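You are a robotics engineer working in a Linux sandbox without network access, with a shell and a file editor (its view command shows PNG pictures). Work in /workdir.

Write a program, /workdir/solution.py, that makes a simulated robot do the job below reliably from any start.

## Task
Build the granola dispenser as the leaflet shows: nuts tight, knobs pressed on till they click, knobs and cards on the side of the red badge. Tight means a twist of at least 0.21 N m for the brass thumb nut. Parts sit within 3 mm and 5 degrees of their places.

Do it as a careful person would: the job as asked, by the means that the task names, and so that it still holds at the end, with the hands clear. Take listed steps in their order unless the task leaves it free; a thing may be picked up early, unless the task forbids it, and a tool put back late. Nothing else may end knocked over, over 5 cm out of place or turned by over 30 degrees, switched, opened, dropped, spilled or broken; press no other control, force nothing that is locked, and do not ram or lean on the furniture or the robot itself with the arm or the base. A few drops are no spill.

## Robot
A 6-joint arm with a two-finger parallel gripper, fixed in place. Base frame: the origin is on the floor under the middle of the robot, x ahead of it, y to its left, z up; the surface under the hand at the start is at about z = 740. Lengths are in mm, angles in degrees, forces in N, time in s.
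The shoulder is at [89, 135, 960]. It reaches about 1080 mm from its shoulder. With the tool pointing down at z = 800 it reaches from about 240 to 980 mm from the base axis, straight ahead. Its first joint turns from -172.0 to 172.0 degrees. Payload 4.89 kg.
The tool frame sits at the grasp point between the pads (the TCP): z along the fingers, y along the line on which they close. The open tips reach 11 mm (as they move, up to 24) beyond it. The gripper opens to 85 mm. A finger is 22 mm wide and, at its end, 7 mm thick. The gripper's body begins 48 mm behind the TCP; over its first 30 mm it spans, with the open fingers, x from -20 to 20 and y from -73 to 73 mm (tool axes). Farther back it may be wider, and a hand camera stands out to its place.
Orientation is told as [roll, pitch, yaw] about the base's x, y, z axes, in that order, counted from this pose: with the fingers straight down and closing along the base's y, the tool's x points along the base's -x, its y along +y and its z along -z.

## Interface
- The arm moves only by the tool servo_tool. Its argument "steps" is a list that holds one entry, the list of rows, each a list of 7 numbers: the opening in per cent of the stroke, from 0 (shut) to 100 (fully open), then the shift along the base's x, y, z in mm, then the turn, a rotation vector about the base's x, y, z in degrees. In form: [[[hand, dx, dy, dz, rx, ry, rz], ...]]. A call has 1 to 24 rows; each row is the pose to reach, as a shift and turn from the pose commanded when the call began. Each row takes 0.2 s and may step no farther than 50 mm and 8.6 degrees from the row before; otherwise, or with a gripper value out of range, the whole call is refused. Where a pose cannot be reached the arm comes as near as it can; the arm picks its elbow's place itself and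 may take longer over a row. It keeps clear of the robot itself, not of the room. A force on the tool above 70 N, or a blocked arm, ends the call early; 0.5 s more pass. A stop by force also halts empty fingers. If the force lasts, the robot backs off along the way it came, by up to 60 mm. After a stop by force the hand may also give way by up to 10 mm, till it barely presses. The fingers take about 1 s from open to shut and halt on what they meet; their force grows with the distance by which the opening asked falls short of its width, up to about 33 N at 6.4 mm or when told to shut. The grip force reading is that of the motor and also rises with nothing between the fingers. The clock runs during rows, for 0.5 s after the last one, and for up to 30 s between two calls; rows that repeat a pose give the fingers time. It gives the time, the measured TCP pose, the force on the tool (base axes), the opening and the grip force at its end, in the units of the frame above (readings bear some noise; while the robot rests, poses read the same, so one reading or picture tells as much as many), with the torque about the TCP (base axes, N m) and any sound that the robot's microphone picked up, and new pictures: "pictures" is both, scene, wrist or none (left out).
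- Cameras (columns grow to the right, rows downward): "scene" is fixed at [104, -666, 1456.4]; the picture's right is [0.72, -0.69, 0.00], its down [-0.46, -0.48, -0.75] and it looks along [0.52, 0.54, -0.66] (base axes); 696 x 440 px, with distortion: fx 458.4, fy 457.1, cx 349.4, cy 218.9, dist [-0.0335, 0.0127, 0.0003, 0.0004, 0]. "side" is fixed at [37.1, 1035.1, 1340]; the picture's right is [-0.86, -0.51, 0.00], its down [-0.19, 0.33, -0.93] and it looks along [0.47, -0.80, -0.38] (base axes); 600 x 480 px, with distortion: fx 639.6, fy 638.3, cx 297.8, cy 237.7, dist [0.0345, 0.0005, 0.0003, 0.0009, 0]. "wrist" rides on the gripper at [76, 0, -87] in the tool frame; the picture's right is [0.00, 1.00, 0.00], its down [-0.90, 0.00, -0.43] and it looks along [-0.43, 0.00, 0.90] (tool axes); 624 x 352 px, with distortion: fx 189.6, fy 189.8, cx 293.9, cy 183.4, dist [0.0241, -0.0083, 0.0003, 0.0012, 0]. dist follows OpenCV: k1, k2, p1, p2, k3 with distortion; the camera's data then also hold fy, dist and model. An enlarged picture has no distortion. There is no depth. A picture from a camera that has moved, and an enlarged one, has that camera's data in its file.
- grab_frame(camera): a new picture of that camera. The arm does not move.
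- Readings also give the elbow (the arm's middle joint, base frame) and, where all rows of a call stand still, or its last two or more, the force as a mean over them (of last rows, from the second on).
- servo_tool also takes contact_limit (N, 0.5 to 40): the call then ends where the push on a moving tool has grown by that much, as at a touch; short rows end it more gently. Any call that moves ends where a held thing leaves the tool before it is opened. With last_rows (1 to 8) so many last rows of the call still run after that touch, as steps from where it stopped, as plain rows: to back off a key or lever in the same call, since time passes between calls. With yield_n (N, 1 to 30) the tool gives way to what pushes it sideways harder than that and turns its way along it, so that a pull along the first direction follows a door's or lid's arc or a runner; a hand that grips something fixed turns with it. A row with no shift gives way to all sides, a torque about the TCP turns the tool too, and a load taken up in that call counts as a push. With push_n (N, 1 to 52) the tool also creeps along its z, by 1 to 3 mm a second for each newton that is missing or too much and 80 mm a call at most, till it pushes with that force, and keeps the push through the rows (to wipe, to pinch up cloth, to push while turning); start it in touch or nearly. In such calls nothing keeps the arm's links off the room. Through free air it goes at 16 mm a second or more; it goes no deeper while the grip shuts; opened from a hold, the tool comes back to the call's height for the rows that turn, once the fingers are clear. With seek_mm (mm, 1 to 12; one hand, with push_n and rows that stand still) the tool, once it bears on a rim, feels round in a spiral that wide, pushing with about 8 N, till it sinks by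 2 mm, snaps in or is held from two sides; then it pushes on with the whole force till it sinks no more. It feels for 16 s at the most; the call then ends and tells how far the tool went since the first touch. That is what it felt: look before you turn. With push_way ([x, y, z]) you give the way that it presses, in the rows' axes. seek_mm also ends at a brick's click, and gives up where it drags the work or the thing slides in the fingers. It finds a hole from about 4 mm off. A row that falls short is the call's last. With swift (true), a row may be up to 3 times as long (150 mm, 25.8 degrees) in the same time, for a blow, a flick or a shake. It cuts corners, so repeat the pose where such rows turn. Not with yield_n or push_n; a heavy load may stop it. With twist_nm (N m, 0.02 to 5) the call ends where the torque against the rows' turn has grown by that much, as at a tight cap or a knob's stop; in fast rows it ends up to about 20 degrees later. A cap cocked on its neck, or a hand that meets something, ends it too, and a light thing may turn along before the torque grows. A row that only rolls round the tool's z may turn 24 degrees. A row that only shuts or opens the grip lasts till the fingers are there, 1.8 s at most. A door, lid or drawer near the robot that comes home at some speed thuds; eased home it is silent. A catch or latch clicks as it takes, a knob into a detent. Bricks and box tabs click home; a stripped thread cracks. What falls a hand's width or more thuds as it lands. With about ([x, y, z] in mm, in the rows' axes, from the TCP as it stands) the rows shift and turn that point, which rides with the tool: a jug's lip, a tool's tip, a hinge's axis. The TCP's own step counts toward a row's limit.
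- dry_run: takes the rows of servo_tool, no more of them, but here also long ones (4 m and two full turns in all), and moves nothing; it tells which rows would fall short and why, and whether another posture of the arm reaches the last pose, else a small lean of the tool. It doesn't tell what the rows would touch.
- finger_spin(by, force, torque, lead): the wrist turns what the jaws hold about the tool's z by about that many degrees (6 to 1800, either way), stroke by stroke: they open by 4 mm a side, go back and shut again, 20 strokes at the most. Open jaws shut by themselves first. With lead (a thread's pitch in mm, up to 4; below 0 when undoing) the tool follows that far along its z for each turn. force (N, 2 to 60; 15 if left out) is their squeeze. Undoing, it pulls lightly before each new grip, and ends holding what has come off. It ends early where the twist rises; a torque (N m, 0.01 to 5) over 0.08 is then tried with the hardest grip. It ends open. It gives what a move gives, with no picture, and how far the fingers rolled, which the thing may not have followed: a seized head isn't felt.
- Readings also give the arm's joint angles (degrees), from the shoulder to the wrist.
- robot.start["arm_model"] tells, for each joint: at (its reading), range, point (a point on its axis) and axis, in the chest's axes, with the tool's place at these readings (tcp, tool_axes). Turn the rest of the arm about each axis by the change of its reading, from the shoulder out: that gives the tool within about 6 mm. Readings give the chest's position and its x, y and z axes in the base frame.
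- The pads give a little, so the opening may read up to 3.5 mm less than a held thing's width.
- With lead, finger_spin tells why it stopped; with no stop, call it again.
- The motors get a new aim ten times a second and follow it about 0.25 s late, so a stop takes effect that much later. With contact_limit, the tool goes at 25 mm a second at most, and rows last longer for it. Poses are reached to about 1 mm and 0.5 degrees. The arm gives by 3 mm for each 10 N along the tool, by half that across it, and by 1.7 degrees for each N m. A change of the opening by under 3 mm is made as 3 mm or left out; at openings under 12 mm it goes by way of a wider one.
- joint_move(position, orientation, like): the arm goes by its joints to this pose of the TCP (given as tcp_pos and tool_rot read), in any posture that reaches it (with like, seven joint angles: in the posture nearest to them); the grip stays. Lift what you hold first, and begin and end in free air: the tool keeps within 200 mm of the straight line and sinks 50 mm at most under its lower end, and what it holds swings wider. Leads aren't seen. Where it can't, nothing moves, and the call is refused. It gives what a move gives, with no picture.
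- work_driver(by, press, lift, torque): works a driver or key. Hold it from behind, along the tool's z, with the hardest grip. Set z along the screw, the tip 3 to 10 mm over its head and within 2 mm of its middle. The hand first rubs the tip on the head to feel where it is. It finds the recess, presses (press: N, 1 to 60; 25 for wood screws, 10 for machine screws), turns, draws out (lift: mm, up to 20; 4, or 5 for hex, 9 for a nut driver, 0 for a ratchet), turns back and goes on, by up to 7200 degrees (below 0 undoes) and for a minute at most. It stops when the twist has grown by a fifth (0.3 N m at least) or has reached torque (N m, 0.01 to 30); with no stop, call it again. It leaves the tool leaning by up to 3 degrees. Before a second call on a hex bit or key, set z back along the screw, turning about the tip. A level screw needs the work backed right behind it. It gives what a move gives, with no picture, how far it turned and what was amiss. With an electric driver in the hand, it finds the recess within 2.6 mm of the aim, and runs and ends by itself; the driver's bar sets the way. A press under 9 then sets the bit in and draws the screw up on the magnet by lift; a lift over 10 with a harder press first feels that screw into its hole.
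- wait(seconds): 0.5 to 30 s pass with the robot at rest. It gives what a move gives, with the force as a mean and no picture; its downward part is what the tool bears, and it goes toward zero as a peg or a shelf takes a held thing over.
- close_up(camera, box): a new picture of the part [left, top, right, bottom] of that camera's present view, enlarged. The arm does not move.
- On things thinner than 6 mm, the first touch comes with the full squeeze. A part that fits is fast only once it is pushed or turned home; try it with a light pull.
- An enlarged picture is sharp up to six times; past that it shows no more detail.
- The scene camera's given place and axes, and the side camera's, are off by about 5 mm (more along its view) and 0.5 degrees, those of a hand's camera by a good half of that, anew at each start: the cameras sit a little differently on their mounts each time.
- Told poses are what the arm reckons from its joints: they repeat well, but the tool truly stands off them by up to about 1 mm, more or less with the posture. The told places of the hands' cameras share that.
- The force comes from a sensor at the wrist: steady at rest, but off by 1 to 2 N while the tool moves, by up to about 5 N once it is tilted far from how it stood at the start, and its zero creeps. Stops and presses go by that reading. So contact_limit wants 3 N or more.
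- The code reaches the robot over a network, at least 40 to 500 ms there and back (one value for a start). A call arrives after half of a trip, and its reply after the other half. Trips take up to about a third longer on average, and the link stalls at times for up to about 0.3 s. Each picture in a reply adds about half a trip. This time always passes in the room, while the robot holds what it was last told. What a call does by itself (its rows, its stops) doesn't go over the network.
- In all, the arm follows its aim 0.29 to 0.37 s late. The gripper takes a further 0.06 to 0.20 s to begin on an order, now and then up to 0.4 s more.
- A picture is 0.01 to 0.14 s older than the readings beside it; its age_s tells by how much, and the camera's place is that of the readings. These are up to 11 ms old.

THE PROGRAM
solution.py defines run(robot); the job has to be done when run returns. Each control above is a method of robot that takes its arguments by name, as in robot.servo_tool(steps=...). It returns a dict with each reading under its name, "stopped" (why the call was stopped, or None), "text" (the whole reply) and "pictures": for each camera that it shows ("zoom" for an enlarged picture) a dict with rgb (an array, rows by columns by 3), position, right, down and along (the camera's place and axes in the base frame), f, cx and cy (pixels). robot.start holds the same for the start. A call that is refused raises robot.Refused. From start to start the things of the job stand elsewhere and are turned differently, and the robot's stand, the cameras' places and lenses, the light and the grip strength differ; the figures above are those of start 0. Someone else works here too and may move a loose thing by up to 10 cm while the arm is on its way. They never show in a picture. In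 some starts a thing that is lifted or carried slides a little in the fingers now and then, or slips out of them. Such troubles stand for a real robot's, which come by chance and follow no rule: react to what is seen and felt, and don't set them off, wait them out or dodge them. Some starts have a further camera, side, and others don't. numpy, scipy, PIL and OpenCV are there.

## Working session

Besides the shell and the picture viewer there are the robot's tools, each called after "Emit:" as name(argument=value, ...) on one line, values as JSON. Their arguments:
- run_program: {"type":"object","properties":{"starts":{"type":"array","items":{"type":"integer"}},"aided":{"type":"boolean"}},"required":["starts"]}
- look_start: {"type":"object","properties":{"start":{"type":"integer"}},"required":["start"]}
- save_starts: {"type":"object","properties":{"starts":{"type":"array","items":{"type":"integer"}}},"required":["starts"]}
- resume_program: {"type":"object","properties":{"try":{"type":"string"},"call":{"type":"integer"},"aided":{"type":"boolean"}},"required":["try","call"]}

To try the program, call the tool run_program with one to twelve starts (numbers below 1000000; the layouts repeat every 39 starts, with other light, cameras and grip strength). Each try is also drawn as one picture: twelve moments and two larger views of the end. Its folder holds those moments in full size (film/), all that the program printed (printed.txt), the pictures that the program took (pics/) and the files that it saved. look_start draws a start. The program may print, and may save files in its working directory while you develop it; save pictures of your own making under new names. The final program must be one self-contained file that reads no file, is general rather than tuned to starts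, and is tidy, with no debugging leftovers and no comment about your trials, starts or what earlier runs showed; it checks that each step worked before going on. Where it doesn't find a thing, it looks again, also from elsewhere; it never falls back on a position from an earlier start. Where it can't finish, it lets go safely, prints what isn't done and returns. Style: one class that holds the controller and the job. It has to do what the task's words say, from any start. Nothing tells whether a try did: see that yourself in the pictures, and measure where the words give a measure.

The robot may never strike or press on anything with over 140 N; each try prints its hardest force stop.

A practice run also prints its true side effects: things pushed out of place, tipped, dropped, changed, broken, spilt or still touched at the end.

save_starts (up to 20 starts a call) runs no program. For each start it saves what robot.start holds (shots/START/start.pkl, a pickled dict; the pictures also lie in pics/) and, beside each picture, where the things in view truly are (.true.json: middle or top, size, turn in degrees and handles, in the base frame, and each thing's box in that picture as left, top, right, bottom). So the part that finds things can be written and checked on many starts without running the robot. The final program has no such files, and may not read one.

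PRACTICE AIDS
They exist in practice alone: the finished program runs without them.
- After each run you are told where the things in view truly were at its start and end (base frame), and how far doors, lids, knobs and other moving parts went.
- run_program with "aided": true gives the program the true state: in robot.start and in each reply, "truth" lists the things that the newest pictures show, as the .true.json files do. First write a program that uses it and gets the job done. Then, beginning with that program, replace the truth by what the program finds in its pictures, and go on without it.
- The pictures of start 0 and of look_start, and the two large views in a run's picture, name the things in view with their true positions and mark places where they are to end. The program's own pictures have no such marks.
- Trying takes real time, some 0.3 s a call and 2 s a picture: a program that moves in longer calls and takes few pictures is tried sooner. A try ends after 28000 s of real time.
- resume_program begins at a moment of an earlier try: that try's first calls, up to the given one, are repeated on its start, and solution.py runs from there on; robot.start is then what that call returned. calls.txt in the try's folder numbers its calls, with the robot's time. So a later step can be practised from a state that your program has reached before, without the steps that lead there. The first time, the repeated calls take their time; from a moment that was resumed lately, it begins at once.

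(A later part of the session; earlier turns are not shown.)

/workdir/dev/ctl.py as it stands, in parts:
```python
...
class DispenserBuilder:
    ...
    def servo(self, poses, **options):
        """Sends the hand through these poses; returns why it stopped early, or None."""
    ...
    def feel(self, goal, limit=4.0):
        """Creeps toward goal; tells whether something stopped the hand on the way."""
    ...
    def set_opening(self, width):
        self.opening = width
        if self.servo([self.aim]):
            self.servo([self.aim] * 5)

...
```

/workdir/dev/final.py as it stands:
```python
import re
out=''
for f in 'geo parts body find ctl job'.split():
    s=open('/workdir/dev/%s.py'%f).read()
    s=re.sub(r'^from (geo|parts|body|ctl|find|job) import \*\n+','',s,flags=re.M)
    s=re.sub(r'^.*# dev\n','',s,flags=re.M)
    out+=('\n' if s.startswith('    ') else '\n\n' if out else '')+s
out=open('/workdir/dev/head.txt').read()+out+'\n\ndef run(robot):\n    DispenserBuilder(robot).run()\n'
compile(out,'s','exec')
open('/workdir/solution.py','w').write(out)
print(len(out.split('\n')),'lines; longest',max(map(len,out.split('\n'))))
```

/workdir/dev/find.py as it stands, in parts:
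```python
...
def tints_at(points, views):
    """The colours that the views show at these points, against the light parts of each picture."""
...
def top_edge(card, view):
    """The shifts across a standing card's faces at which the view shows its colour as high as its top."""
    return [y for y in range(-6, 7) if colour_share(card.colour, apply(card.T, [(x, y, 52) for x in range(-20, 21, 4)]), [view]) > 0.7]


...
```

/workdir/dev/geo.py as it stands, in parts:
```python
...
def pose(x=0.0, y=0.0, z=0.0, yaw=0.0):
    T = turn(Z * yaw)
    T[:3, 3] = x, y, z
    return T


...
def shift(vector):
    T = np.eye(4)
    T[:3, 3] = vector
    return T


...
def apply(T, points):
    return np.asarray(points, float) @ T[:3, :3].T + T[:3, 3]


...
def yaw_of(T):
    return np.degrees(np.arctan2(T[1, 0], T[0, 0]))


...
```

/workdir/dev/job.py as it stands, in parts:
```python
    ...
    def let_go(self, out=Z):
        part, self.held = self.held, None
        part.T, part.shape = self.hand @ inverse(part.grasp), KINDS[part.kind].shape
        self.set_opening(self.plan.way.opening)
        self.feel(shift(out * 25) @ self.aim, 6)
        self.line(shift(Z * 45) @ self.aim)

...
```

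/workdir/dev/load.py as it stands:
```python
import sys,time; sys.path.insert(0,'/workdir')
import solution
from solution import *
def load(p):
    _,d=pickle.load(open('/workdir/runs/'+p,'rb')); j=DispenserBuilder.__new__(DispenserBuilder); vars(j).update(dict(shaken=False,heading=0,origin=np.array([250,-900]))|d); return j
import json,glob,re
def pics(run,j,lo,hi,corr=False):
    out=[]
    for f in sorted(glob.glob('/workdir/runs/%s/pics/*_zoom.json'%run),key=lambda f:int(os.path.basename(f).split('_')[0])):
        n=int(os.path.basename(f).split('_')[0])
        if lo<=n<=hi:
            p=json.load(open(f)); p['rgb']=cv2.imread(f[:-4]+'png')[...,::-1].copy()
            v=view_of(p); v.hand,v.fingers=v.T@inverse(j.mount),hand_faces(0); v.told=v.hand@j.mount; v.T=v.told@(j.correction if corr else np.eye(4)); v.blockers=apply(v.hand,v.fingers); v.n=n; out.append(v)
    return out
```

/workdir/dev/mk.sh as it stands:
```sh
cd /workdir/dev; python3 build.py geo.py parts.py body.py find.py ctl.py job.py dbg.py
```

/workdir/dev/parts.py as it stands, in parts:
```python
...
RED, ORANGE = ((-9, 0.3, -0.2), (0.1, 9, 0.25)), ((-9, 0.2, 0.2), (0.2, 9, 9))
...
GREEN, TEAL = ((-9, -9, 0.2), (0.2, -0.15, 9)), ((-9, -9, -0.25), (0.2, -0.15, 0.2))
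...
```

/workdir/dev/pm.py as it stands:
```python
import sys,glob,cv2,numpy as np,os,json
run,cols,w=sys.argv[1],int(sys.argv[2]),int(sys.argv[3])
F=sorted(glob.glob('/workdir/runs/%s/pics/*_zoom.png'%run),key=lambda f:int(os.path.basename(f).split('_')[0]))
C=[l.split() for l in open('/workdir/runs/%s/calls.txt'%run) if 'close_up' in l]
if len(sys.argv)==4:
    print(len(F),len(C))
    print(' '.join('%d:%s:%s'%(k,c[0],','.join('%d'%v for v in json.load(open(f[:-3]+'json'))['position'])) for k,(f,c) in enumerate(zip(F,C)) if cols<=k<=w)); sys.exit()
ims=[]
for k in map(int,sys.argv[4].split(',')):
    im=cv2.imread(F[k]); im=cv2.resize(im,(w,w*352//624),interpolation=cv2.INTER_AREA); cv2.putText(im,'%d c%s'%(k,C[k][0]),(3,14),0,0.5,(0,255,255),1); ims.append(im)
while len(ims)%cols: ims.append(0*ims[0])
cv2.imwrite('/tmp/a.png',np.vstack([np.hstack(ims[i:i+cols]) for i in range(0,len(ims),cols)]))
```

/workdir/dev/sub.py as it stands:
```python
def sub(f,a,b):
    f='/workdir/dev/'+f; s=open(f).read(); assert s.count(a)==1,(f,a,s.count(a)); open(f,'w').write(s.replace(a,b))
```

View /workdir/runs/075_start314/m.png

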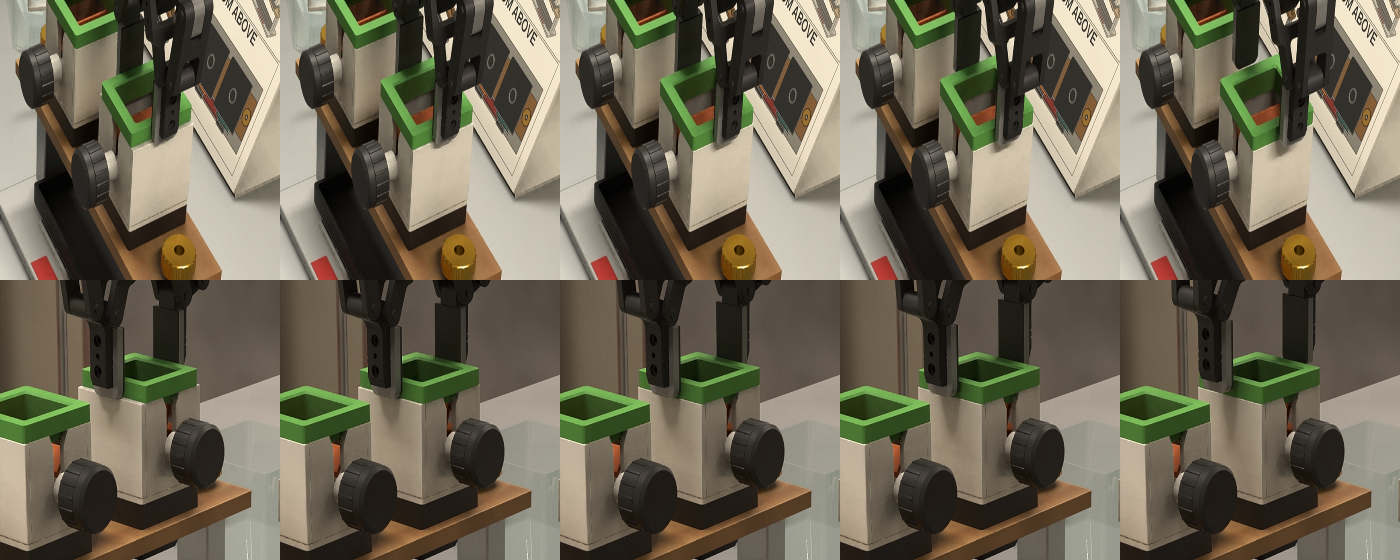

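```bash
cat > /workdir/solution.py <<'E'
def run(robot):
    r=robot.servo_tool(steps=[[[51/0.85,0,0,1.2,0,0,0]]*2],pictures='none'); print(r['tcp_pos'], r['ft_force'], r['width'])
    r=robot.servo_tool(steps=[[[72/0.85,0,0,0,0,0,0]]],pictures='none'); print(r['tcp_pos'], r['ft_force'], r['width'])
E
```

```text
(no output)
```

Emit:
resume_program(try="072_start314", call=434)

```text
start 314: the program ran to its end; ended at 1135 s after 2 calls; force stops 0; side effects: none; picture: runs/076_start314/film.png
truly, at the start (base frame, mm): crumb catcher middle [570.0, -143.0, 748.0], turned 88.0 degrees; wooden bridge middle [663.0, -124.0, 745.0], turned -87.0 degrees; dispenser chute middle [732.0, 137.0, 758.0], turned -109.0 degrees; wheel housing middle [686.0, 230.0, 770.0], turned -71.0 degrees; hopper seal middle [668.0, 322.0, 747.0], turned -153.0 degrees; clear hopper middle [863.0, 158.0, 792.0], turned -18.0 degrees; hopper lid middle [855.0, 314.0, 754.0], turned -42.0 degrees; paddle wheel middle [579.0, 68.0, 759.0], turned -110.0 degrees; orange granola card middle [543.0, -454.0, 771.0], turned -74.0 degrees; dispenser chute middle [959.0, -133.0, 758.0], turned -138.0 degrees; wheel housing middle [697.0, -315.0, 770.0], turned -68.0 degrees; hopper seal middle [709.0, -546.0, 747.0], turned -116.0 degrees; clear hopper middle [822.0, -315.0, 792.0], turned -90.0 degrees; hopper lid middle [1001.0, -399.0, 754.0], turned -1.0 degrees; paddle wheel middle [585.0, -306.0, 759.0], turned -84.0 degrees; teal muesli card middle [586.0, -441.0, 771.0], turned -74.0 degrees
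truly, at the end (base frame, mm): crumb catcher middle [795.0, -101.0, 759.0], turned 90.0 degrees; wooden bridge middle [795.0, -100.0, 843.0], turned -90.0 degrees; dispenser chute middle [795.0, -48.0, 844.0], turned -180.0 degrees; wheel housing middle [796.0, -48.0, 885.0], turned -89.0 degrees; hopper seal middle [796.0, -48.0, 917.0], turned -179.0 degrees; clear hopper middle [863.0, 158.0, 792.0], turned -18.0 degrees; hopper lid middle [855.0, 314.0, 754.0], turned -42.0 degrees; paddle wheel middle [785.0, -49.0, 888.0], turned -89.0 degrees; orange granola card middle [543.0, -454.0, 771.0], turned -74.0 degrees; dispenser chute middle [796.0, -152.0, 844.0], turned 90.0 degrees; wheel housing middle [795.0, -152.0, 885.0], turned -90.0 degrees; hopper seal middle [795.0, -152.0, 917.0], turned -90.0 degrees; clear hopper middle [822.0, -315.0, 792.0], turned -90.0 degrees; hopper lid middle [1001.0, -399.0, 754.0], turned -1.0 degrees; paddle wheel middle [785.0, -152.0, 888.0], turned -90.0 degrees; teal muesli card middle [586.0, -441.0, 771.0], turned -74.0 degrees
[795.0, -152.0, 937.8] [-0.3, 0.0, -0.9] 52.1
[795.0, -151.9, 937.7] [0.1, 0.4, -0.9] 72.8
```

```bash
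cat > /workdir/solution.py <<'E'
def run(robot):
    for w in (54.5,58,72):
        r=robot.servo_tool(steps=[[[w/0.85,0,0,0,0,0,0]]],pictures='none'); print(r['tcp_pos'], r['ft_force'], r['width'])
E
```

```text
(no output)
```

Emit:
resume_program(try="072_start314", call=434)

```text
start 314: the program ran to its end; ended at 1137 s after 3 calls; force stops 0; side effects: none; picture: runs/077_start314/film.png
truly, at the start (base frame, mm): crumb catcher middle [570.0, -143.0, 748.0], turned 88.0 degrees; wooden bridge middle [663.0, -124.0, 745.0], turned -87.0 degrees; dispenser chute middle [732.0, 137.0, 758.0], turned -109.0 degrees; wheel housing middle [686.0, 230.0, 770.0], turned -71.0 degrees; hopper seal middle [668.0, 322.0, 747.0], turned -153.0 degrees; clear hopper middle [863.0, 158.0, 792.0], turned -18.0 degrees; hopper lid middle [855.0, 314.0, 754.0], turned -42.0 degrees; paddle wheel middle [579.0, 68.0, 759.0], turned -110.0 degrees; orange granola card middle [543.0, -454.0, 771.0], turned -74.0 degrees; dispenser chute middle [959.0, -133.0, 758.0], turned -138.0 degrees; wheel housing middle [697.0, -315.0, 770.0], turned -68.0 degrees; hopper seal middle [709.0, -546.0, 747.0], turned -116.0 degrees; clear hopper middle [822.0, -315.0, 792.0], turned -90.0 degrees; hopper lid middle [1001.0, -399.0, 754.0], turned -1.0 degrees; paddle wheel middle [585.0, -306.0, 759.0], turned -84.0 degrees; teal muesli card middle [586.0, -441.0, 771.0], turned -74.0 degrees
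truly, at the end (base frame, mm): crumb catcher middle [795.0, -101.0, 759.0], turned 90.0 degrees; wooden bridge middle [795.0, -100.0, 843.0], turned -90.0 degrees; dispenser chute middle [795.0, -48.0, 844.0], turned -180.0 degrees; wheel housing middle [796.0, -48.0, 885.0], turned -89.0 degrees; hopper seal middle [796.0, -48.0, 917.0], turned -179.0 degrees; clear hopper middle [863.0, 158.0, 792.0], turned -18.0 degrees; hopper lid middle [855.0, 314.0, 754.0], turned -42.0 degrees; paddle wheel middle [785.0, -49.0, 888.0], turned -89.0 degrees; orange granola card middle [543.0, -454.0, 771.0], turned -74.0 degrees; dispenser chute middle [796.0, -152.0, 844.0], turned 90.0 degrees; wheel housing middle [795.0, -152.0, 885.0], turned -90.0 degrees; hopper seal middle [795.0, -152.0, 917.0], turned -90.0 degrees; clear hopper middle [822.0, -315.0, 792.0], turned -90.0 degrees; hopper lid middle [1001.0, -399.0, 754.0], turned -1.0 degrees; paddle wheel middle [785.0, -152.0, 888.0], turned -90.0 degrees; teal muesli card middle [586.0, -441.0, 771.0], turned -74.0 degrees
[794.9, -152.0, 936.8] [-0.2, -0.3, -0.6] 54.9
[794.9, -152.0, 936.8] [-0.1, 0.0, -0.7] 58.0
[794.9, -151.9, 936.8] [-0.3, -0.1, -0.6] 72.0
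```

```bash
cd /workdir/dev; sed -n 168,190p parts.py | cut -c1-160; grep -n "ORANGE\|TEAL" geo.py body.py find.py ctl.py job.py | cut -c1-140; cat > t59.py <<'E'
from load import *
j=load('068_start287/ck_catcher0.pkl'); R=[]
for d in sorted(glob.glob('/workdir/runs/06[48]_*')+glob.glob('/workdir/runs/07[12]_*')):
    run=d[14:]; fs=sorted(glob.glob(d+'/pics/*_zoom.json'),key=lambda f:int(os.path.basename(f).split('_')[0]))
    P=[(int(os.path.basename(f).split('_')[0]),np.array(json.load(open(f))['position'])) for f in fs]
    for (m,a),(n,b) in zip(P,P[1:]):
        if 33<b[2]-a[2]<41 and np.linalg.norm((a-b)[:2])<6 and b[2]>1150:
            v,=pics(run,j,n,n); T=pose(*v.hand[:2,3],1040-52,yaw_of(v.hand))
            t=max((tints_at(apply(T,[(x,y,52) for x in range(-20,21,4)]),[v]) for y in range(-6,7)),key=lambda t:np.percentile(abs(t[:,1:].sum(1)),25))
            R.append((run[-3:],n,np.median(t,0)))
for name,sel in (('warm',lambda t:t[1:].sum()>0.15),('cool',lambda t:t[1:].sum()<-0.15),('none',lambda t:abs(t[1:].sum())<=0.15)):
    S=[r for r in R if sel(r[2])]; A=np.array([r[2] for r in S]); print(name,len(S))
    for k in range(3): print('  ',np.sort(A[:,k])[:4],np.sort(A[:,k])[-4:])
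print([r for r in R if r[0]=='311'])
E
sh mk.sh; python3 t59.py
```

```text
# Colours are bounds on brightness, red over green and green over blue, as logarithms against the table's.
DARK, PALE = ((-9, -0.2, -0.2), (-0.45, 0.2, 0.2)), ((-0.55, -0.13, -0.13), (9, 0.13, 0.13))
RED, ORANGE = ((-9, 0.3, -0.2), (0.1, 9, 0.25)), ((-9, 0.2, 0.2), (0.2, 9, 9))
BRASS, WOOD = ((-9, -0.1, 0.2), (9, 0.45, 9)), ((-0.9, 0.08, 0.1), (0.1, 0.45, 0.5))
GREEN, TEAL = ((-9, -9, 0.2), (0.2, -0.15, 9)), ((-9, -9, -0.25), (0.2, -0.15, 0.2))
GREY = (-1.4, -0.2, -0.2), (9, 0.2, 0.2)

# How many of each kind there are, and the colours that it shows at which of its points.
KIT = {
    'stand': (1, [(RED, [(x, -49, 10.2) for x in (-42, -34, 34, 42)])]),
    'catcher': (1, [(DARK, spots(50, 10, 4.5))]),
    'bridge': (1, [(WOOD, spots(90, 20, 10))]),
    'nut': (2, [(BRASS, spots(6.4, 6.4, 17.3))]),
    'chute': (2, [(DARK, spots(22.4, 10, 26.4) + spots(10, 22.4, 26.4))]),
    'housing': (2, [(PALE, spots(26.8, 15, 61) + spots(17, 26.8, 61))]),
    'wheel': (2, [(ORANGE, spots(9, 12, 22))]),
    'knob': (2, [(DARK, spots(7, 7, 20.3))]),
    'seal': (2, [(GREEN, spots(25.4, 12, 15.2) + spots(12, 25.4, 15.2))]),
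    'hopper': (2, [(GREY, spots(30, 30, 30))]),
    'holder': (1, [(colour, apply(slot, spots(20, 0.7, 52) + spots(22, 0, 48))) for colour, slot in zip((ORANGE, TEAL), SLOTS)]),
    'lid': (2, [(DARK, spots(28, 28, 10.3))]),
}
job.py:43:                               for slot, side, colour in zip(SLOTS, (-1, 1), (ORANGE, TEAL))]
warm 39
   [-0.64 -0.51 -0.51 -0.48] [-0.23 -0.23 -0.22 -0.17]
   [0.17 0.23 0.3  0.31] [0.5  0.5  0.51 0.53]
   [0.39 0.51 0.55 0.56] [0.88 0.89 0.91 0.94]
cool 38
   [-0.74 -0.73 -0.72 -0.71] [-0.38 -0.38 -0.38 -0.37]
   [-0.98 -0.98 -0.97 -0.96] [-0.72 -0.71 -0.7  -0.49]
   [-0.02 -0.02 -0.02 -0.01] [0.   0.01 0.01 0.01]
none 1
   [-0.72] [-0.72]
   [0.05] [0.05]
   [0.03] [0.03]
[('311', 751, array([-0.32,  0.17,  0.39]))]
```

```bash
cd /workdir/dev; cat > /tmp/ed.py <<'E'
from sub import sub
sub('parts.py','''GREY = (-1.4, -0.2, -0.2), (9, 0.2, 0.2)
''','''GREY = (-1.4, -0.2, -0.2), (9, 0.2, 0.2)
AMBER = (-9, 0.06, 0.18), (0.2, 9, 9)       # orange, with the yellow that glare makes of it
''')
sub('job.py','''(-1, 1), (ORANGE, TEAL))]''','''(-1, 1), (AMBER, TEAL))]''')
sub('job.py','''        self.set_opening(self.plan.way.opening)
        self.feel(shift(out * 25) @ self.aim, 6)
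''','''        if part.kind == 'seal' and self.width > 20:     # a squashed seal has to spring back gently, with the tips off the rim
            self.servo([shift(Z) @ self.aim] * 2)
            for _ in range(2):
                self.set_opening(self.width + 3)
        self.set_opening(self.plan.way.opening)
        self.feel(shift(out * 25) @ self.aim, 6)
''')
E
PYTHONPATH=. python3 /tmp/ed.py; sh mk.sh; cat > t60.py <<'E'
from load import *
j=load('068_start287/ck_catcher0.pkl')
for run,n in (('072_start311',751),('068_start287',1016)):
    v,=pics(run,j,n,n); print(top_edge(Record(colour=AMBER,T=pose(*v.hand[:2,3],1040-52,yaw_of(v.hand))),v))
E
python3 t60.py; python3 final.py && python3 unused.py; cp ../solution.py final_078.py; md5sum ../solution.py
```

```text
[0]
[]
2037 lines; longest 148
unused ['__init__']
[]
Counter({120: 61, 130: 33, 140: 6})
885504b9c71784777ab179dd7dfacf24  ../solution.py
```

Emit:
run_program(starts=[321,322,324,325,326,327,328,329,330,331,332,333])

```text
start 321: the program ran to its end; ended at 1623 s after 660 calls; force stops 0; side effects: none; picture: runs/078_start321/film.png
truly, at the start (base frame, mm): crumb catcher middle [598.0, -1.0, 748.0], turned -89.0 degrees; wooden bridge middle [711.0, -1.0, 745.0], turned -90.0 degrees; dispenser chute middle [743.0, 189.0, 758.0], turned 9.0 degrees; wheel housing middle [756.0, 310.0, 770.0], turned -91.0 degrees; hopper seal middle [679.0, 375.0, 747.0], turned -91.0 degrees; clear hopper middle [897.0, 241.0, 792.0], turned 35.0 degrees; hopper lid middle [880.0, 413.0, 754.0], turned 27.0 degrees; paddle wheel middle [644.0, 189.0, 759.0], turned -89.0 degrees; orange granola card middle [678.0, -297.0, 771.0], turned -95.0 degrees; dispenser chute middle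 [743.0, -527.0, 758.0], turned 168.0 degrees; wheel housing middle [747.0, -202.0, 770.0], turned -107.0 degrees; hopper seal middle [825.0, -317.0, 747.0], turned -91.0 degrees; clear hopper middle [875.0, -199.0, 792.0], turned -85.0 degrees; hopper lid middle [855.0, -416.0, 754.0], turned -82.0 degrees; paddle wheel middle [644.0, -212.0, 759.0], turned -75.0 degrees; teal muesli card middle [722.0, -301.0, 771.0], turned -95.0 degrees
truly, at the end (base frame, mm): crumb catcher middle [846.0, 0.0, 759.0], turned -90.0 degrees; wooden bridge middle [845.0, 0.0, 843.0], turned -90.0 degrees; dispenser chute middle [846.0, 52.0, 844.0], turned -91.0 degrees; wheel housing middle [845.0, 52.0, 885.0], turned -91.0 degrees; hopper seal middle [845.0, 52.0, 917.0], turned -91.0 degrees; clear hopper middle [841.0, 52.0, 964.0], turned -91.0 degrees; hopper lid middle [845.0, 52.0, 1023.0], turned -1.0 degrees; paddle wheel middle [834.0, 53.0, 888.0], turned -91.0 degrees; orange granola card middle [797.0, 53.0, 1014.0], turned -91.0 degrees; dispenser chute middle [844.0, -53.0, 844.0], turned 90.0 degrees; wheel housing middle [845.0, -53.0, 885.0], turned -90.0 degrees; hopper seal middle [844.0, -52.0, 917.0], turned -180.0 degrees; clear hopper middle [841.0, -52.0, 964.0], turned -91.0 degrees; hopper lid middle [844.0, -53.0, 1023.0], turned -92.0 degrees; paddle wheel middle [835.0, -53.0, 888.0], turned -90.0 degrees; teal muesli card middle [796.0, -52.0, 1014.0], turned -91.0 degrees
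The dispenser is built.

start 322: the program ran to its end; ended at 2006 s after 764 calls; force stops 0; side effects: none; picture: runs/078_start322/film.png
truly, at the start (base frame, mm): crumb catcher middle [557.0, -86.0, 748.0], turned -89.0 degrees; wooden bridge middle [666.0, -113.0, 745.0], turned -84.0 degrees; dispenser chute middle [648.0, 234.0, 758.0], turned -25.0 degrees; wheel housing middle [754.0, 221.0, 770.0], turned 87.0 degrees; hopper seal middle [681.0, 345.0, 747.0], turned -167.0 degrees; clear hopper middle [842.0, 107.0, 792.0], turned -19.0 degrees; hopper lid middle [863.0, 313.0, 754.0], turned 180.0 degrees; paddle wheel middle [608.0, 69.0, 759.0], turned -104.0 degrees; orange granola card middle [548.0, -454.0, 771.0], turned -75.0 degrees; dispenser chute middle [565.0, -356.0, 758.0], turned 11.0 degrees; wheel housing middle [713.0, -369.0, 770.0], turned -111.0 degrees; hopper seal middle [787.0, -478.0, 747.0], turned 81.0 degrees; clear hopper middle [828.0, -356.0, 792.0], turned -82.0 degrees; hopper lid middle [942.0, -514.0, 754.0], turned 83.0 degrees; paddle wheel middle [600.0, -284.0, 759.0], turned -90.0 degrees; teal muesli card middle [590.0, -442.0, 771.0], turned -75.0 degrees
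truly, at the end (base frame, mm): crumb catcher middle [796.0, -101.0, 759.0], turned -90.0 degrees; wooden bridge middle [796.0, -101.0, 843.0], turned -90.0 degrees; dispenser chute middle [795.0, -48.0, 844.0], turned -90.0 degrees; wheel housing middle [795.0, -48.0, 885.0], turned 91.0 degrees; hopper seal middle [795.0, -48.0, 917.0], turned -179.0 degrees; clear hopper middle [791.0, -48.0, 964.0], turned -89.0 degrees; hopper lid middle [794.0, -49.0, 1023.0], turned -180.0 degrees; paddle wheel middle [785.0, -48.0, 888.0], turned -89.0 degrees; orange granola card middle [746.0, -48.0, 1014.0], turned -89.0 degrees; dispenser chute middle [796.0, -152.0, 844.0], turned -1.0 degrees; wheel housing middle [796.0, -152.0, 885.0], turned -91.0 degrees; hopper seal middle [795.0, -152.0, 917.0], turned -1.0 degrees; clear hopper middle [791.0, -152.0, 964.0], turned -91.0 degrees; hopper lid middle [795.0, -153.0, 1023.0], turned 89.0 degrees; paddle wheel middle [786.0, -152.0, 888.0], turned -91.0 degrees; teal muesli card middle [746.0, -152.0, 1014.0], turned -91.0 degrees
While fitting the hopper: the hopper slipped out of the fingers.
While fitting the hopper: the hopper slipped out of the fingers.
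The dispenser is built.

start 324: the program ran to its end; ended at 2160 s after 841 calls; force stops 0; side effects: none; picture: runs/078_start324/film.png
truly, at the start (base frame, mm): crumb catcher middle [564.0, 40.0, 748.0], turned -85.0 degrees; wooden bridge middle [668.0, 62.0, 745.0], turned -95.0 degrees; dispenser chute middle [691.0, 247.0, 758.0], turned -171.0 degrees; wheel housing middle [598.0, 343.0, 770.0], turned 70.0 degrees; hopper seal middle [725.0, 390.0, 747.0], turned -73.0 degrees; clear hopper middle [857.0, 277.0, 792.0], turned 154.0 degrees; hopper lid middle [858.0, 424.0, 754.0], turned 60.0 degrees; paddle wheel middle [594.0, 249.0, 759.0], turned -77.0 degrees; orange granola card middle [572.0, -373.0, 771.0], turned -87.0 degrees; dispenser chute middle [640.0, -268.0, 758.0], turned -64.0 degrees; wheel housing middle [755.0, -156.0, 770.0], turned -72.0 degrees; hopper seal middle [733.0, -361.0, 747.0], turned 115.0 degrees; clear hopper middle [904.0, -172.0, 792.0], turned -120.0 degrees; hopper lid middle [861.0, -374.0, 754.0], turned -72.0 degrees; paddle wheel middle [592.0, -126.0, 759.0], turned -64.0 degrees; teal muesli card middle [616.0, -370.0, 771.0], turned -87.0 degrees
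truly, at the end (base frame, mm): crumb catcher middle [796.0, 50.0, 759.0], turned -90.0 degrees; wooden bridge middle [795.0, 50.0, 843.0], turned -90.0 degrees; dispenser chute middle [796.0, 102.0, 844.0], turned 90.0 degrees; wheel housing middle [795.0, 103.0, 885.0], turned 90.0 degrees; hopper seal middle [794.0, 102.0, 917.0], turned -90.0 degrees; clear hopper middle [791.0, 103.0, 964.0], turned -90.0 degrees; hopper lid middle [795.0, 102.0, 1023.0], turned -1.0 degrees; paddle wheel middle [784.0, 102.0, 888.0], turned -91.0 degrees; orange granola card middle [747.0, 103.0, 1014.0], turned -90.0 degrees; dispenser chute middle [796.0, -3.0, 844.0], turned -89.0 degrees; wheel housing middle [797.0, -3.0, 885.0], turned -89.0 degrees; hopper seal middle [797.0, -3.0, 917.0], turned 91.0 degrees; clear hopper middle [793.0, -4.0, 964.0], turned -89.0 degrees; hopper lid middle [797.0, -3.0, 1023.0], turned -89.0 degrees; paddle wheel middle [788.0, -4.0, 888.0], turned -89.0 degrees; teal muesli card middle [748.0, -6.0, 1014.0], turned -88.0 degrees
While fitting the card: the card slipped out of the fingers.
While fitting the card: the card slipped out of the fingers.
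The dispenser is built.

start 325: the program ran to its end; ended at 1670 s after 663 calls; force stops 0; side effects: none; picture: runs/078_start325/film.png
truly, at the start (base frame, mm): crumb catcher middle [549.0, -14.0, 748.0], turned -90.0 degrees; wooden bridge middle [666.0, -23.0, 745.0], turned -87.0 degrees; dispenser chute middle [705.0, 194.0, 758.0], turned -95.0 degrees; wheel housing middle [849.0, 432.0, 770.0], turned 180.0 degrees; hopper seal middle [584.0, 370.0, 747.0], turned 147.0 degrees; clear hopper middle [819.0, 229.0, 792.0], turned -93.0 degrees; hopper lid middle [829.0, 340.0, 754.0], turned -88.0 degrees; paddle wheel middle [597.0, 211.0, 759.0], turned -116.0 degrees; orange granola card middle [564.0, -390.0, 771.0], turned -111.0 degrees; dispenser chute middle [715.0, -199.0, 758.0], turned -85.0 degrees; wheel housing middle [595.0, -284.0, 770.0], turned 175.0 degrees; hopper seal middle [784.0, -457.0, 747.0], turned 4.0 degrees; clear hopper middle [701.0, -299.0, 792.0], turned -90.0 degrees; hopper lid middle [919.0, -444.0, 754.0], turned -25.0 degrees; paddle wheel middle [613.0, -194.0, 759.0], turned -86.0 degrees; teal muesli card middle [606.0, -406.0, 771.0], turned -111.0 degrees
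truly, at the end (base frame, mm): crumb catcher middle [795.0, -1.0, 759.0], turned -90.0 degrees; wooden bridge middle [796.0, 1.0, 843.0], turned -90.0 degrees; dispenser chute middle [797.0, 52.0, 844.0], turned 180.0 degrees; wheel housing middle [796.0, 52.0, 885.0], turned 90.0 degrees; hopper seal middle [796.0, 52.0, 917.0], turned 90.0 degrees; clear hopper middle [792.0, 52.0, 964.0], turned -90.0 degrees; hopper lid middle [795.0, 52.0, 1023.0], turned -89.0 degrees; paddle wheel middle [785.0, 52.0, 888.0], turned -90.0 degrees; orange granola card middle [747.0, 51.0, 1014.0], turned -90.0 degrees; dispenser chute middle [797.0, -52.0, 844.0], turned -90.0 degrees; wheel housing middle [797.0, -52.0, 885.0], turned 89.0 degrees; hopper seal middle [796.0, -52.0, 917.0], turned -1.0 degrees; clear hopper middle [792.0, -52.0, 964.0], turned -91.0 degrees; hopper lid middle [795.0, -53.0, 1023.0], turned 0.0 degrees; paddle wheel middle [786.0, -52.0, 888.0], turned -90.0 degrees; teal muesli card middle [748.0, -52.0, 1014.0], turned -90.0 degrees
While fitting the lid: the lid slipped out of the fingers.
The dispenser is built.

start 326: the program ran to its end; ended at 1442 s after 611 calls; force stops 0; side effects: none; picture: runs/078_start326/film.png
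truly, at the start (base frame, mm): crumb catcher middle [568.0, 21.0, 748.0], turned -90.0 degrees; wooden bridge middle [671.0, 41.0, 745.0], turned -85.0 degrees; dispenser chute middle [711.0, 250.0, 758.0], turned 84.0 degrees; wheel housing middle [665.0, 342.0, 770.0], turned -114.0 degrees; hopper seal middle [619.0, 455.0, 747.0], turned 52.0 degrees; clear hopper middle [828.0, 256.0, 792.0], turned -101.0 degrees; hopper lid middle [775.0, 403.0, 754.0], turned -4.0 degrees; paddle wheel middle [605.0, 258.0, 759.0], turned -94.0 degrees; orange granola card middle [581.0, -355.0, 771.0], turned -99.0 degrees; dispenser chute middle [737.0, -212.0, 758.0], turned -105.0 degrees; wheel housing middle [959.0, -68.0, 770.0], turned -168.0 degrees; hopper seal middle [710.0, -359.0, 747.0], turned -122.0 degrees; clear hopper middle [860.0, -215.0, 792.0], turned 22.0 degrees; hopper lid middle [833.0, -400.0, 754.0], turned -42.0 degrees; paddle wheel middle [594.0, -168.0, 759.0], turned -92.0 degrees; teal muesli card middle [625.0, -362.0, 771.0], turned -99.0 degrees
truly, at the end (base frame, mm): crumb catcher middle [796.0, 50.0, 759.0], turned -91.0 degrees; wooden bridge middle [796.0, 49.0, 843.0], turned -90.0 degrees; dispenser chute middle [795.0, 102.0, 844.0], turned 0.0 degrees; wheel housing middle [795.0, 102.0, 885.0], turned -90.0 degrees; hopper seal middle [795.0, 102.0, 917.0], turned 0.0 degrees; clear hopper middle [791.0, 102.0, 964.0], turned -90.0 degrees; hopper lid middle [795.0, 102.0, 1023.0], turned 0.0 degrees; paddle wheel middle [784.0, 101.0, 888.0], turned -90.0 degrees; orange granola card middle [747.0, 101.0, 1014.0], turned -89.0 degrees; dispenser chute middle [796.0, -3.0, 844.0], turned -180.0 degrees; wheel housing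 middle [796.0, -3.0, 885.0], turned 90.0 degrees; hopper seal middle [796.0, -3.0, 917.0], turned -90.0 degrees; clear hopper middle [792.0, -3.0, 964.0], turned -90.0 degrees; hopper lid middle [795.0, -3.0, 1023.0], turned 0.0 degrees; paddle wheel middle [785.0, -3.0, 888.0], turned -89.0 degrees; teal muesli card middle [747.0, -3.0, 1014.0], turned -90.0 degrees
The dispenser is built.

start 327: the program ran to its end; ended at 2043 s after 804 calls; force stops 0; side effects: none; picture: runs/078_start327/film.png
truly, at the start (base frame, mm): crumb catcher middle [667.0, -94.0, 748.0], turned -86.0 degrees; wooden bridge middle [759.0, -47.0, 745.0], turned -89.0 degrees; dispenser chute middle [806.0, 140.0, 758.0], turned -89.0 degrees; wheel housing middle [796.0, 248.0, 770.0], turned -63.0 degrees; hopper seal middle [732.0, 345.0, 747.0], turned -64.0 degrees; clear hopper middle [915.0, 167.0, 792.0], turned -74.0 degrees; hopper lid middle [899.0, 296.0, 754.0], turned -88.0 degrees; paddle wheel middle [678.0, 182.0, 759.0], turned -59.0 degrees; orange granola card middle [665.0, -409.0, 771.0], turned -73.0 degrees; dispenser chute middle [810.0, -294.0, 758.0], turned 31.0 degrees; wheel housing middle [904.0, -300.0, 770.0], turned -66.0 degrees; hopper seal middle [795.0, -411.0, 747.0], turned -93.0 degrees; clear hopper middle [1034.0, -233.0, 792.0], turned 77.0 degrees; hopper lid middle [968.0, -464.0, 754.0], turned 153.0 degrees; paddle wheel middle [678.0, -249.0, 759.0], turned -93.0 degrees; teal muesli card middle [707.0, -396.0, 771.0], turned -73.0 degrees
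truly, at the end (base frame, mm): crumb catcher middle [895.0, -50.0, 759.0], turned -90.0 degrees; wooden bridge middle [895.0, -50.0, 843.0], turned -90.0 degrees; dispenser chute middle [895.0, 2.0, 844.0], turned -179.0 degrees; wheel housing middle [896.0, 1.0, 885.0], turned -90.0 degrees; hopper seal middle [895.0, 2.0, 917.0], turned -90.0 degrees; clear hopper middle [891.0, 2.0, 964.0], turned -90.0 degrees; hopper lid middle [895.0, 2.0, 1023.0], turned -90.0 degrees; paddle wheel middle [885.0, 1.0, 888.0], turned -90.0 degrees; orange granola card middle [847.0, 2.0, 1014.0], turned -90.0 degrees; dispenser chute middle [896.0, -102.0, 844.0], turned -90.0 degrees; wheel housing middle [895.0, -103.0, 885.0], turned -90.0 degrees; hopper seal middle [894.0, -103.0, 917.0], turned 0.0 degrees; clear hopper middle [891.0, -103.0, 964.0], turned -90.0 degrees; hopper lid middle [894.0, -103.0, 1023.0], turned 180.0 degrees; paddle wheel middle [885.0, -103.0, 888.0], turned -90.0 degrees; teal muesli card middle [847.0, -103.0, 1014.0], turned -90.0 degrees
While fitting the chute: the chute slipped out of the fingers.
While fitting the chute: the chute slipped in the fingers.
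The dispenser is built.

start 328: the program ran to its end; ended at 1643 s after 661 calls; force stops 0; side effects: none; picture: runs/078_start328/film.png
truly, at the start (base frame, mm): crumb catcher middle [661.0, -71.0, 748.0], turned -86.0 degrees; wooden bridge middle [778.0, -31.0, 745.0], turned -91.0 degrees; dispenser chute middle [807.0, 157.0, 758.0], turned 168.0 degrees; wheel housing middle [696.0, 226.0, 770.0], turned -37.0 degrees; hopper seal middle [790.0, 350.0, 747.0], turned -97.0 degrees; clear hopper middle [956.0, 158.0, 792.0], turned -82.0 degrees; hopper lid middle [929.0, 310.0, 754.0], turned -7.0 degrees; paddle wheel middle [679.0, 123.0, 759.0], turned -91.0 degrees; orange granola card middle [663.0, -458.0, 771.0], turned -91.0 degrees; dispenser chute middle [772.0, -236.0, 758.0], turned -80.0 degrees; wheel housing middle [810.0, -424.0, 770.0], turned 169.0 degrees; hopper seal middle [876.0, -580.0, 747.0], turned -173.0 degrees; clear hopper middle [903.0, -297.0, 792.0], turned -178.0 degrees; hopper lid middle [1031.0, -414.0, 754.0], turned 145.0 degrees; paddle wheel middle [677.0, -268.0, 759.0], turned -90.0 degrees; teal muesli card middle [707.0, -459.0, 771.0], turned -91.0 degrees
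truly, at the end (base frame, mm): crumb catcher middle [895.0, -51.0, 759.0], turned -90.0 degrees; wooden bridge middle [895.0, -50.0, 843.0], turned -90.0 degrees; dispenser chute middle [895.0, 2.0, 844.0], turned 90.0 degrees; wheel housing middle [895.0, 2.0, 885.0], turned -89.0 degrees; hopper seal middle [895.0, 2.0, 917.0], turned -89.0 degrees; clear hopper middle [891.0, 2.0, 964.0], turned -89.0 degrees; hopper lid middle [894.0, 2.0, 1023.0], turned 1.0 degrees; paddle wheel middle [884.0, 3.0, 888.0], turned -90.0 degrees; orange granola card middle [847.0, 2.0, 1014.0], turned -89.0 degrees; dispenser chute middle [895.0, -102.0, 844.0], turned -180.0 degrees; wheel housing middle [895.0, -102.0, 885.0], turned 90.0 degrees; hopper seal middle [895.0, -102.0, 917.0], turned -90.0 degrees; clear hopper middle [891.0, -102.0, 964.0], turned -90.0 degrees; hopper lid middle [895.0, -102.0, 1023.0], turned 180.0 degrees; paddle wheel middle [885.0, -102.0, 888.0], turned -90.0 degrees; teal muesli card middle [848.0, -102.0, 1014.0], turned -90.0 degrees
The dispenser is built.

start 329: the program ran to its end; ended at 1661 s after 676 calls; force stops 0; side effects: none; picture: runs/078_start329/film.png
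truly, at the start (base frame, mm): crumb catcher middle [839.0, -73.0, 748.0], turned 95.0 degrees; wooden bridge middle [730.0, -109.0, 745.0], turned 89.0 degrees; dispenser chute middle [570.0, -427.0, 758.0], turned -78.0 degrees; wheel housing middle [723.0, -366.0, 770.0], turned -94.0 degrees; hopper seal middle [478.0, -535.0, 747.0], turned -94.0 degrees; clear hopper middle [547.0, -311.0, 792.0], turned 70.0 degrees; hopper lid middle [701.0, -464.0, 754.0], turned -172.0 degrees; paddle wheel middle [832.0, -292.0, 759.0], turned 76.0 degrees; orange granola card middle [838.0, 302.0, 771.0], turned 76.0 degrees; dispenser chute middle [711.0, 89.0, 758.0], turned 84.0 degrees; wheel housing middle [651.0, 212.0, 770.0], turned -41.0 degrees; hopper seal middle [712.0, 388.0, 747.0], turned -74.0 degrees; clear hopper middle [527.0, 114.0, 792.0], turned 96.0 degrees; hopper lid middle [458.0, 258.0, 754.0], turned -78.0 degrees; paddle wheel middle [811.0, 104.0, 759.0], turned 91.0 degrees; teal muesli card middle [795.0, 313.0, 771.0], turned 76.0 degrees
truly, at the end (base frame, mm): crumb catcher middle [606.0, -100.0, 759.0], turned 90.0 degrees; wooden bridge middle [605.0, -100.0, 843.0], turned 90.0 degrees; dispenser chute middle [605.0, -152.0, 844.0], turned -90.0 degrees; wheel housing middle [604.0, -153.0, 885.0], turned -90.0 degrees; hopper seal middle [605.0, -152.0, 917.0], turned -90.0 degrees; clear hopper middle [609.0, -153.0, 964.0], turned 90.0 degrees; hopper lid middle [605.0, -153.0, 1023.0], turned 180.0 degrees; paddle wheel middle [615.0, -153.0, 888.0], turned 90.0 degrees; orange granola card middle [653.0, -153.0, 1014.0], turned 90.0 degrees; dispenser chute middle [604.0, -48.0, 844.0], turned 0.0 degrees; wheel housing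 middle [604.0, -48.0, 885.0], turned -90.0 degrees; hopper seal middle [605.0, -48.0, 917.0], turned -90.0 degrees; clear hopper middle [610.0, -48.0, 964.0], turned 90.0 degrees; hopper lid middle [605.0, -48.0, 1023.0], turned -90.0 degrees; paddle wheel middle [616.0, -48.0, 888.0], turned 90.0 degrees; teal muesli card middle [655.0, -48.0, 1014.0], turned 90.0 degrees
While fitting the wheel: the wheel is not seen in its place.
The dispenser is built.

start 330: the program ran to its end; ended at 1783 s after 630 calls; force stops 0; side effects: none; picture: runs/078_start330/film.png
truly, at the start (base frame, mm): crumb catcher middle [558.0, -44.0, 748.0], turned -96.0 degrees; wooden bridge middle [675.0, -22.0, 745.0], turned -88.0 degrees; dispenser chute middle [789.0, 426.0, 758.0], turned -169.0 degrees; wheel housing middle [687.0, 307.0, 770.0], turned -101.0 degrees; hopper seal middle [603.0, 443.0, 747.0], turned 48.0 degrees; clear hopper middle [800.0, 211.0, 792.0], turned -96.0 degrees; hopper lid middle [809.0, 330.0, 754.0], turned -91.0 degrees; paddle wheel middle [672.0, 175.0, 759.0], turned -90.0 degrees; orange granola card middle [565.0, -429.0, 771.0], turned -93.0 degrees; dispenser chute middle [708.0, -200.0, 758.0], turned -90.0 degrees; wheel housing middle [674.0, -275.0, 770.0], turned -1.0 degrees; hopper seal middle [681.0, -505.0, 747.0], turned -80.0 degrees; clear hopper middle [824.0, -262.0, 792.0], turned 148.0 degrees; hopper lid middle [803.0, -412.0, 754.0], turned 17.0 degrees; paddle wheel middle [615.0, -197.0, 759.0], turned -83.0 degrees; teal muesli card middle [609.0, -431.0, 771.0], turned -93.0 degrees
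truly, at the end (base frame, mm): crumb catcher middle [795.0, 0.0, 759.0], turned -90.0 degrees; wooden bridge middle [795.0, 0.0, 843.0], turned -90.0 degrees; dispenser chute middle [796.0, 52.0, 844.0], turned 90.0 degrees; wheel housing middle [796.0, 52.0, 885.0], turned -89.0 degrees; hopper seal middle [796.0, 52.0, 917.0], turned 1.0 degrees; clear hopper middle [791.0, 51.0, 964.0], turned -89.0 degrees; hopper lid middle [795.0, 52.0, 1023.0], turned -89.0 degrees; paddle wheel middle [785.0, 52.0, 888.0], turned -89.0 degrees; orange granola card middle [747.0, 51.0, 1014.0], turned -89.0 degrees; dispenser chute middle [796.0, -53.0, 844.0], turned -90.0 degrees; wheel housing middle [796.0, -53.0, 885.0], turned 90.0 degrees; hopper seal middle [795.0, -53.0, 917.0], turned -90.0 degrees; clear hopper middle [791.0, -53.0, 964.0], turned -90.0 degrees; hopper lid middle [795.0, -53.0, 1023.0], turned 0.0 degrees; paddle wheel middle [784.0, -53.0, 888.0], turned -90.0 degrees; teal muesli card middle [747.0, -52.0, 1014.0], turned -90.0 degrees
The dispenser is built.

start 331: the program ran to its end; ended at 1696 s after 650 calls; force stops 0; side effects: none; picture: runs/078_start331/film.png
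truly, at the start (base frame, mm): crumb catcher middle [898.0, -101.0, 748.0], turned 93.0 degrees; wooden bridge middle [769.0, -148.0, 745.0], turned 90.0 degrees; dispenser chute middle [761.0, -441.0, 758.0], turned -158.0 degrees; wheel housing middle [784.0, -589.0, 770.0], turned 166.0 degrees; hopper seal middle [634.0, -595.0, 747.0], turned -16.0 degrees; clear hopper middle [626.0, -382.0, 792.0], turned 92.0 degrees; hopper lid middle [628.0, -493.0, 754.0], turned 89.0 degrees; paddle wheel middle [876.0, -286.0, 759.0], turned 112.0 degrees; orange granola card middle [905.0, 270.0, 771.0], turned 85.0 degrees; dispenser chute middle [691.0, 36.0, 758.0], turned 96.0 degrees; wheel housing middle [822.0, 114.0, 770.0], turned 104.0 degrees; hopper seal middle [654.0, 307.0, 747.0], turned -40.0 degrees; clear hopper middle [518.0, 81.0, 792.0], turned -81.0 degrees; hopper lid middle [678.0, 169.0, 754.0], turned -105.0 degrees; paddle wheel middle [851.0, 40.0, 759.0], turned 90.0 degrees; teal muesli card middle [861.0, 274.0, 771.0], turned 85.0 degrees
truly, at the end (base frame, mm): crumb catcher middle [656.0, -150.0, 759.0], turned 90.0 degrees; wooden bridge middle [655.0, -150.0, 843.0], turned 90.0 degrees; dispenser chute middle [656.0, -202.0, 844.0], turned -180.0 degrees; wheel housing middle [655.0, -202.0, 885.0], turned 91.0 degrees; hopper seal middle [655.0, -202.0, 917.0], turned 91.0 degrees; clear hopper middle [659.0, -202.0, 964.0], turned 91.0 degrees; hopper lid middle [656.0, -203.0, 1023.0], turned 91.0 degrees; paddle wheel middle [666.0, -202.0, 888.0], turned 91.0 degrees; orange granola card middle [703.0, -201.0, 1014.0], turned 91.0 degrees; dispenser chute middle [654.0, -98.0, 844.0], turned -89.0 degrees; wheel housing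 middle [654.0, -98.0, 885.0], turned 90.0 degrees; hopper seal middle [655.0, -98.0, 917.0], turned -90.0 degrees; clear hopper middle [659.0, -98.0, 964.0], turned 90.0 degrees; hopper lid middle [655.0, -98.0, 1023.0], turned -90.0 degrees; paddle wheel middle [663.0, -97.0, 888.0], turned 90.0 degrees; teal muesli card middle [703.0, -98.0, 1014.0], turned 91.0 degrees
The dispenser is built.

start 332: the program ran to its end; ended at 1563 s after 625 calls; force stops 0; side effects: none; picture: runs/078_start332/film.png
truly, at the start (base frame, mm): crumb catcher middle [449.0, -190.0, 748.0], turned -138.0 degrees; wooden bridge middle [527.0, -267.0, 745.0], turned 40.0 degrees; dispenser chute middle [768.0, -2.0, 758.0], turned -38.0 degrees; wheel housing middle [851.0, -95.0, 770.0], turned -127.0 degrees; hopper seal middle [909.0, -43.0, 747.0], turned -135.0 degrees; clear hopper middle [796.0, -225.0, 792.0], turned -151.0 degrees; hopper lid middle [947.0, -138.0, 754.0], turned 139.0 degrees; paddle wheel middle [686.0, -147.0, 759.0], turned -147.0 degrees; orange granola card middle [200.0, -462.0, 771.0], turned -135.0 degrees; dispenser chute middle [256.0, -584.0, 758.0], turned 95.0 degrees; wheel housing middle [409.0, -511.0, 770.0], turned 86.0 degrees; hopper seal middle [162.0, -627.0, 747.0], turned -67.0 degrees; clear hopper middle [700.0, -627.0, 792.0], turned -46.0 degrees; hopper lid middle [378.0, -650.0, 754.0], turned 179.0 degrees; paddle wheel middle [325.0, -344.0, 759.0], turned -141.0 degrees; teal muesli card middle [231.0, -493.0, 771.0], turned -135.0 degrees
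truly, at the end (base frame, mm): crumb catcher middle [633.0, -350.0, 759.0], turned -135.0 degrees; wooden bridge middle [633.0, -350.0, 843.0], turned 45.0 degrees; dispenser chute middle [669.0, -313.0, 844.0], turned 45.0 degrees; wheel housing middle [670.0, -312.0, 885.0], turned -135.0 degrees; hopper seal middle [669.0, -313.0, 917.0], turned -135.0 degrees; clear hopper middle [666.0, -310.0, 964.0], turned -135.0 degrees; hopper lid middle [669.0, -313.0, 1023.0], turned 135.0 degrees; paddle wheel middle [663.0, -306.0, 888.0], turned -134.0 degrees; orange granola card middle [635.0, -278.0, 1014.0], turned -135.0 degrees; dispenser chute middle [597.0, -387.0, 844.0], turned 45.0 degrees; wheel housing middle [597.0, -387.0, 885.0], turned 45.0 degrees; hopper seal middle [597.0, -387.0, 917.0], turned 45.0 degrees; clear hopper middle [594.0, -384.0, 964.0], turned -135.0 degrees; hopper lid middle [596.0, -387.0, 1023.0], turned -135.0 degrees; paddle wheel middle [589.0, -380.0, 888.0], turned -135.0 degrees; teal muesli card middle [563.0, -353.0, 1014.0], turned -134.0 degrees
The dispenser is built.

start 333: the program ran to its end; ended at 1562 s after 624 calls; force stops 0; side effects: none; picture: runs/078_start333/film.png
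truly, at the start (base frame, mm): crumb catcher middle [454.0, -260.0, 748.0], turned 30.0 degrees; wooden bridge middle [545.0, -334.0, 745.0], turned -138.0 degrees; dispenser chute middle [738.0, -200.0, 758.0], turned -140.0 degrees; wheel housing middle [798.0, -118.0, 770.0], turned -19.0 degrees; hopper seal middle [911.0, -69.0, 747.0], turned 81.0 degrees; clear hopper middle [806.0, -293.0, 792.0], turned -118.0 degrees; hopper lid middle [903.0, -210.0, 754.0], turned -140.0 degrees; paddle wheel middle [636.0, -161.0, 759.0], turned -134.0 degrees; orange granola card middle [175.0, -569.0, 771.0], turned -141.0 degrees; dispenser chute middle [331.0, -556.0, 758.0], turned 81.0 degrees; wheel housing middle [258.0, -731.0, 770.0], turned 82.0 degrees; hopper seal middle [478.0, -583.0, 747.0], turned -101.0 degrees; clear hopper middle [641.0, -637.0, 792.0], turned -41.0 degrees; hopper lid middle [395.0, -803.0, 754.0], turned -122.0 degrees; paddle wheel middle [373.0, -441.0, 759.0], turned -115.0 degrees; teal muesli card middle [203.0, -603.0, 771.0], turned -141.0 degrees
truly, at the end (base frame, mm): crumb catcher middle [633.0, -420.0, 759.0], turned -135.0 degrees; wooden bridge middle [633.0, -421.0, 843.0], turned 45.0 degrees; dispenser chute middle [670.0, -384.0, 844.0], turned -45.0 degrees; wheel housing middle [670.0, -384.0, 885.0], turned 46.0 degrees; hopper seal middle [670.0, -384.0, 917.0], turned 46.0 degrees; clear hopper middle [667.0, -382.0, 964.0], turned -134.0 degrees; hopper lid middle [669.0, -384.0, 1023.0], turned -134.0 degrees; paddle wheel middle [662.0, -377.0, 888.0], turned -134.0 degrees; orange granola card middle [635.0, -351.0, 1014.0], turned -134.0 degrees; dispenser chute middle [597.0, -458.0, 844.0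], turned 45.0 degrees; wheel housing middle [597.0, -458.0, 885.0], turned 45.0 degrees; hopper seal middle [596.0, -457.0, 917.0], turned -45.0 degrees; clear hopper middle [594.0, -455.0, 964.0], turned -135.0 degrees; hopper lid middle [596.0, -457.0, 1023.0], turned -135.0 degrees; paddle wheel middle [589.0, -450.0, 888.0], turned -134.0 degrees; teal muesli card middle [563.0, -424.0, 1014.0], turned -134.0 degrees
The dispenser is built.
```

```bash
cd /workdir/dev; md5sum ../solution.py final_078.py ../runs/078_start333/solution.py; python3 pm.py 078_start324 0 100000 | tr ' ' '\n' | awk -F'[:,]' '$5>1130 && $1>150' | tail -42 | tr '\n' ' '; sed -n 147,149p parts.py; grep -n -A8 "^def pocket_shape" parts.py
```

```text
885504b9c71784777ab179dd7dfacf24  ../solution.py
885504b9c71784777ab179dd7dfacf24  final_078.py
885504b9c71784777ab179dd7dfacf24  ../runs/078_start333/solution.py
153:533:795,0,1164 154:535:796,-1,1163 155:537:795,-1,1163 159:551:710,-22,1155 166:567:296,623,1188 167:569:317,324,1189 168:571:339,24,1188 169:573:361,-274,1189 170:575:382,-573,1189 171:577:532,-411,1189 172:579:510,-113,1189 173:581:488,186,1189 174:583:466,485,1188 175:585:553,573,1189 176:587:636,346,1189 177:589:658,47,1189 178:591:680,-251,1189 179:593:629,-488,1189 180:595:735,-331,1190 181:597:766,-82,1188 182:599:746,192,1188 183:601:680,434,1189 184:603:711,498,1189 185:605:771,293,1189 186:607:814,58,1188 187:609:805,-181,1189 188:611:774,-392,1189 234:735:796,-1,1163 235:737:797,0,1164 236:739:787,-1,1164 245:782:793,102,1163 246:784:794,104,1163 247:786:784,101,1164 251:800:717,105,1167 252:803:721,104,1141 253:810:718,104,1201 254:812:795,-1,1164 255:814:786,-1,1164 256:816:796,-2,1163 260:830:742,50,1168 261:833:746,51,1142 262:840:740,52,1202     'card': kind(card_shape(),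 [(26.5, 1.5, 0, 52)], 360, grip(3, 34, 20, TWO), 29,
                 pinch(3, Z * 42, 20, TWO) + pinch(52.4, Z * 42, 58, (90, 270), 11)),
    'holder': kind(holder_shape(), [(34, 36, 0, 22)]),
60:def pocket_shape():
61-    cheek = join(block((28.2, 30.7), (-53.6, -46), (73, 98), (1,), 0.3),
62-                 lines([(30.7, -53.6, 74), (30.7, -53.6, 97)], [(28.2, -53.6, 77), (28.2, -53.6, 97)],
63-                       [(0, -53.6, 73), (30, -53.6, 73)], [(0, -53.6, 76), (27, -53.6, 76)]))
64-    return join(both(cheek), block((-30.7, 30.7), (-53.6, -46), (73, 76)))
65-
66-
67-def hopper_shape(clear=True):
68-    """The hopper; if clear, its walls hide nothing."""
```

```bash
cd /workdir/dev; python3 pm.py 078_start324 0 100000 | tr ' ' '\n' | sed -n 240,247p | tr '\n' ' '; python3 pm.py 078_start324 4 360 241,242,244,262
```

```text
237:742:663,-248,908 238:745:663,-249,859 239:751:662,-249,848 240:756:640,0,1014 241:759:638,-1,990 242:768:639,-1,1028 243:774:639,-1,1027 244:779:639,-1,1027 
```

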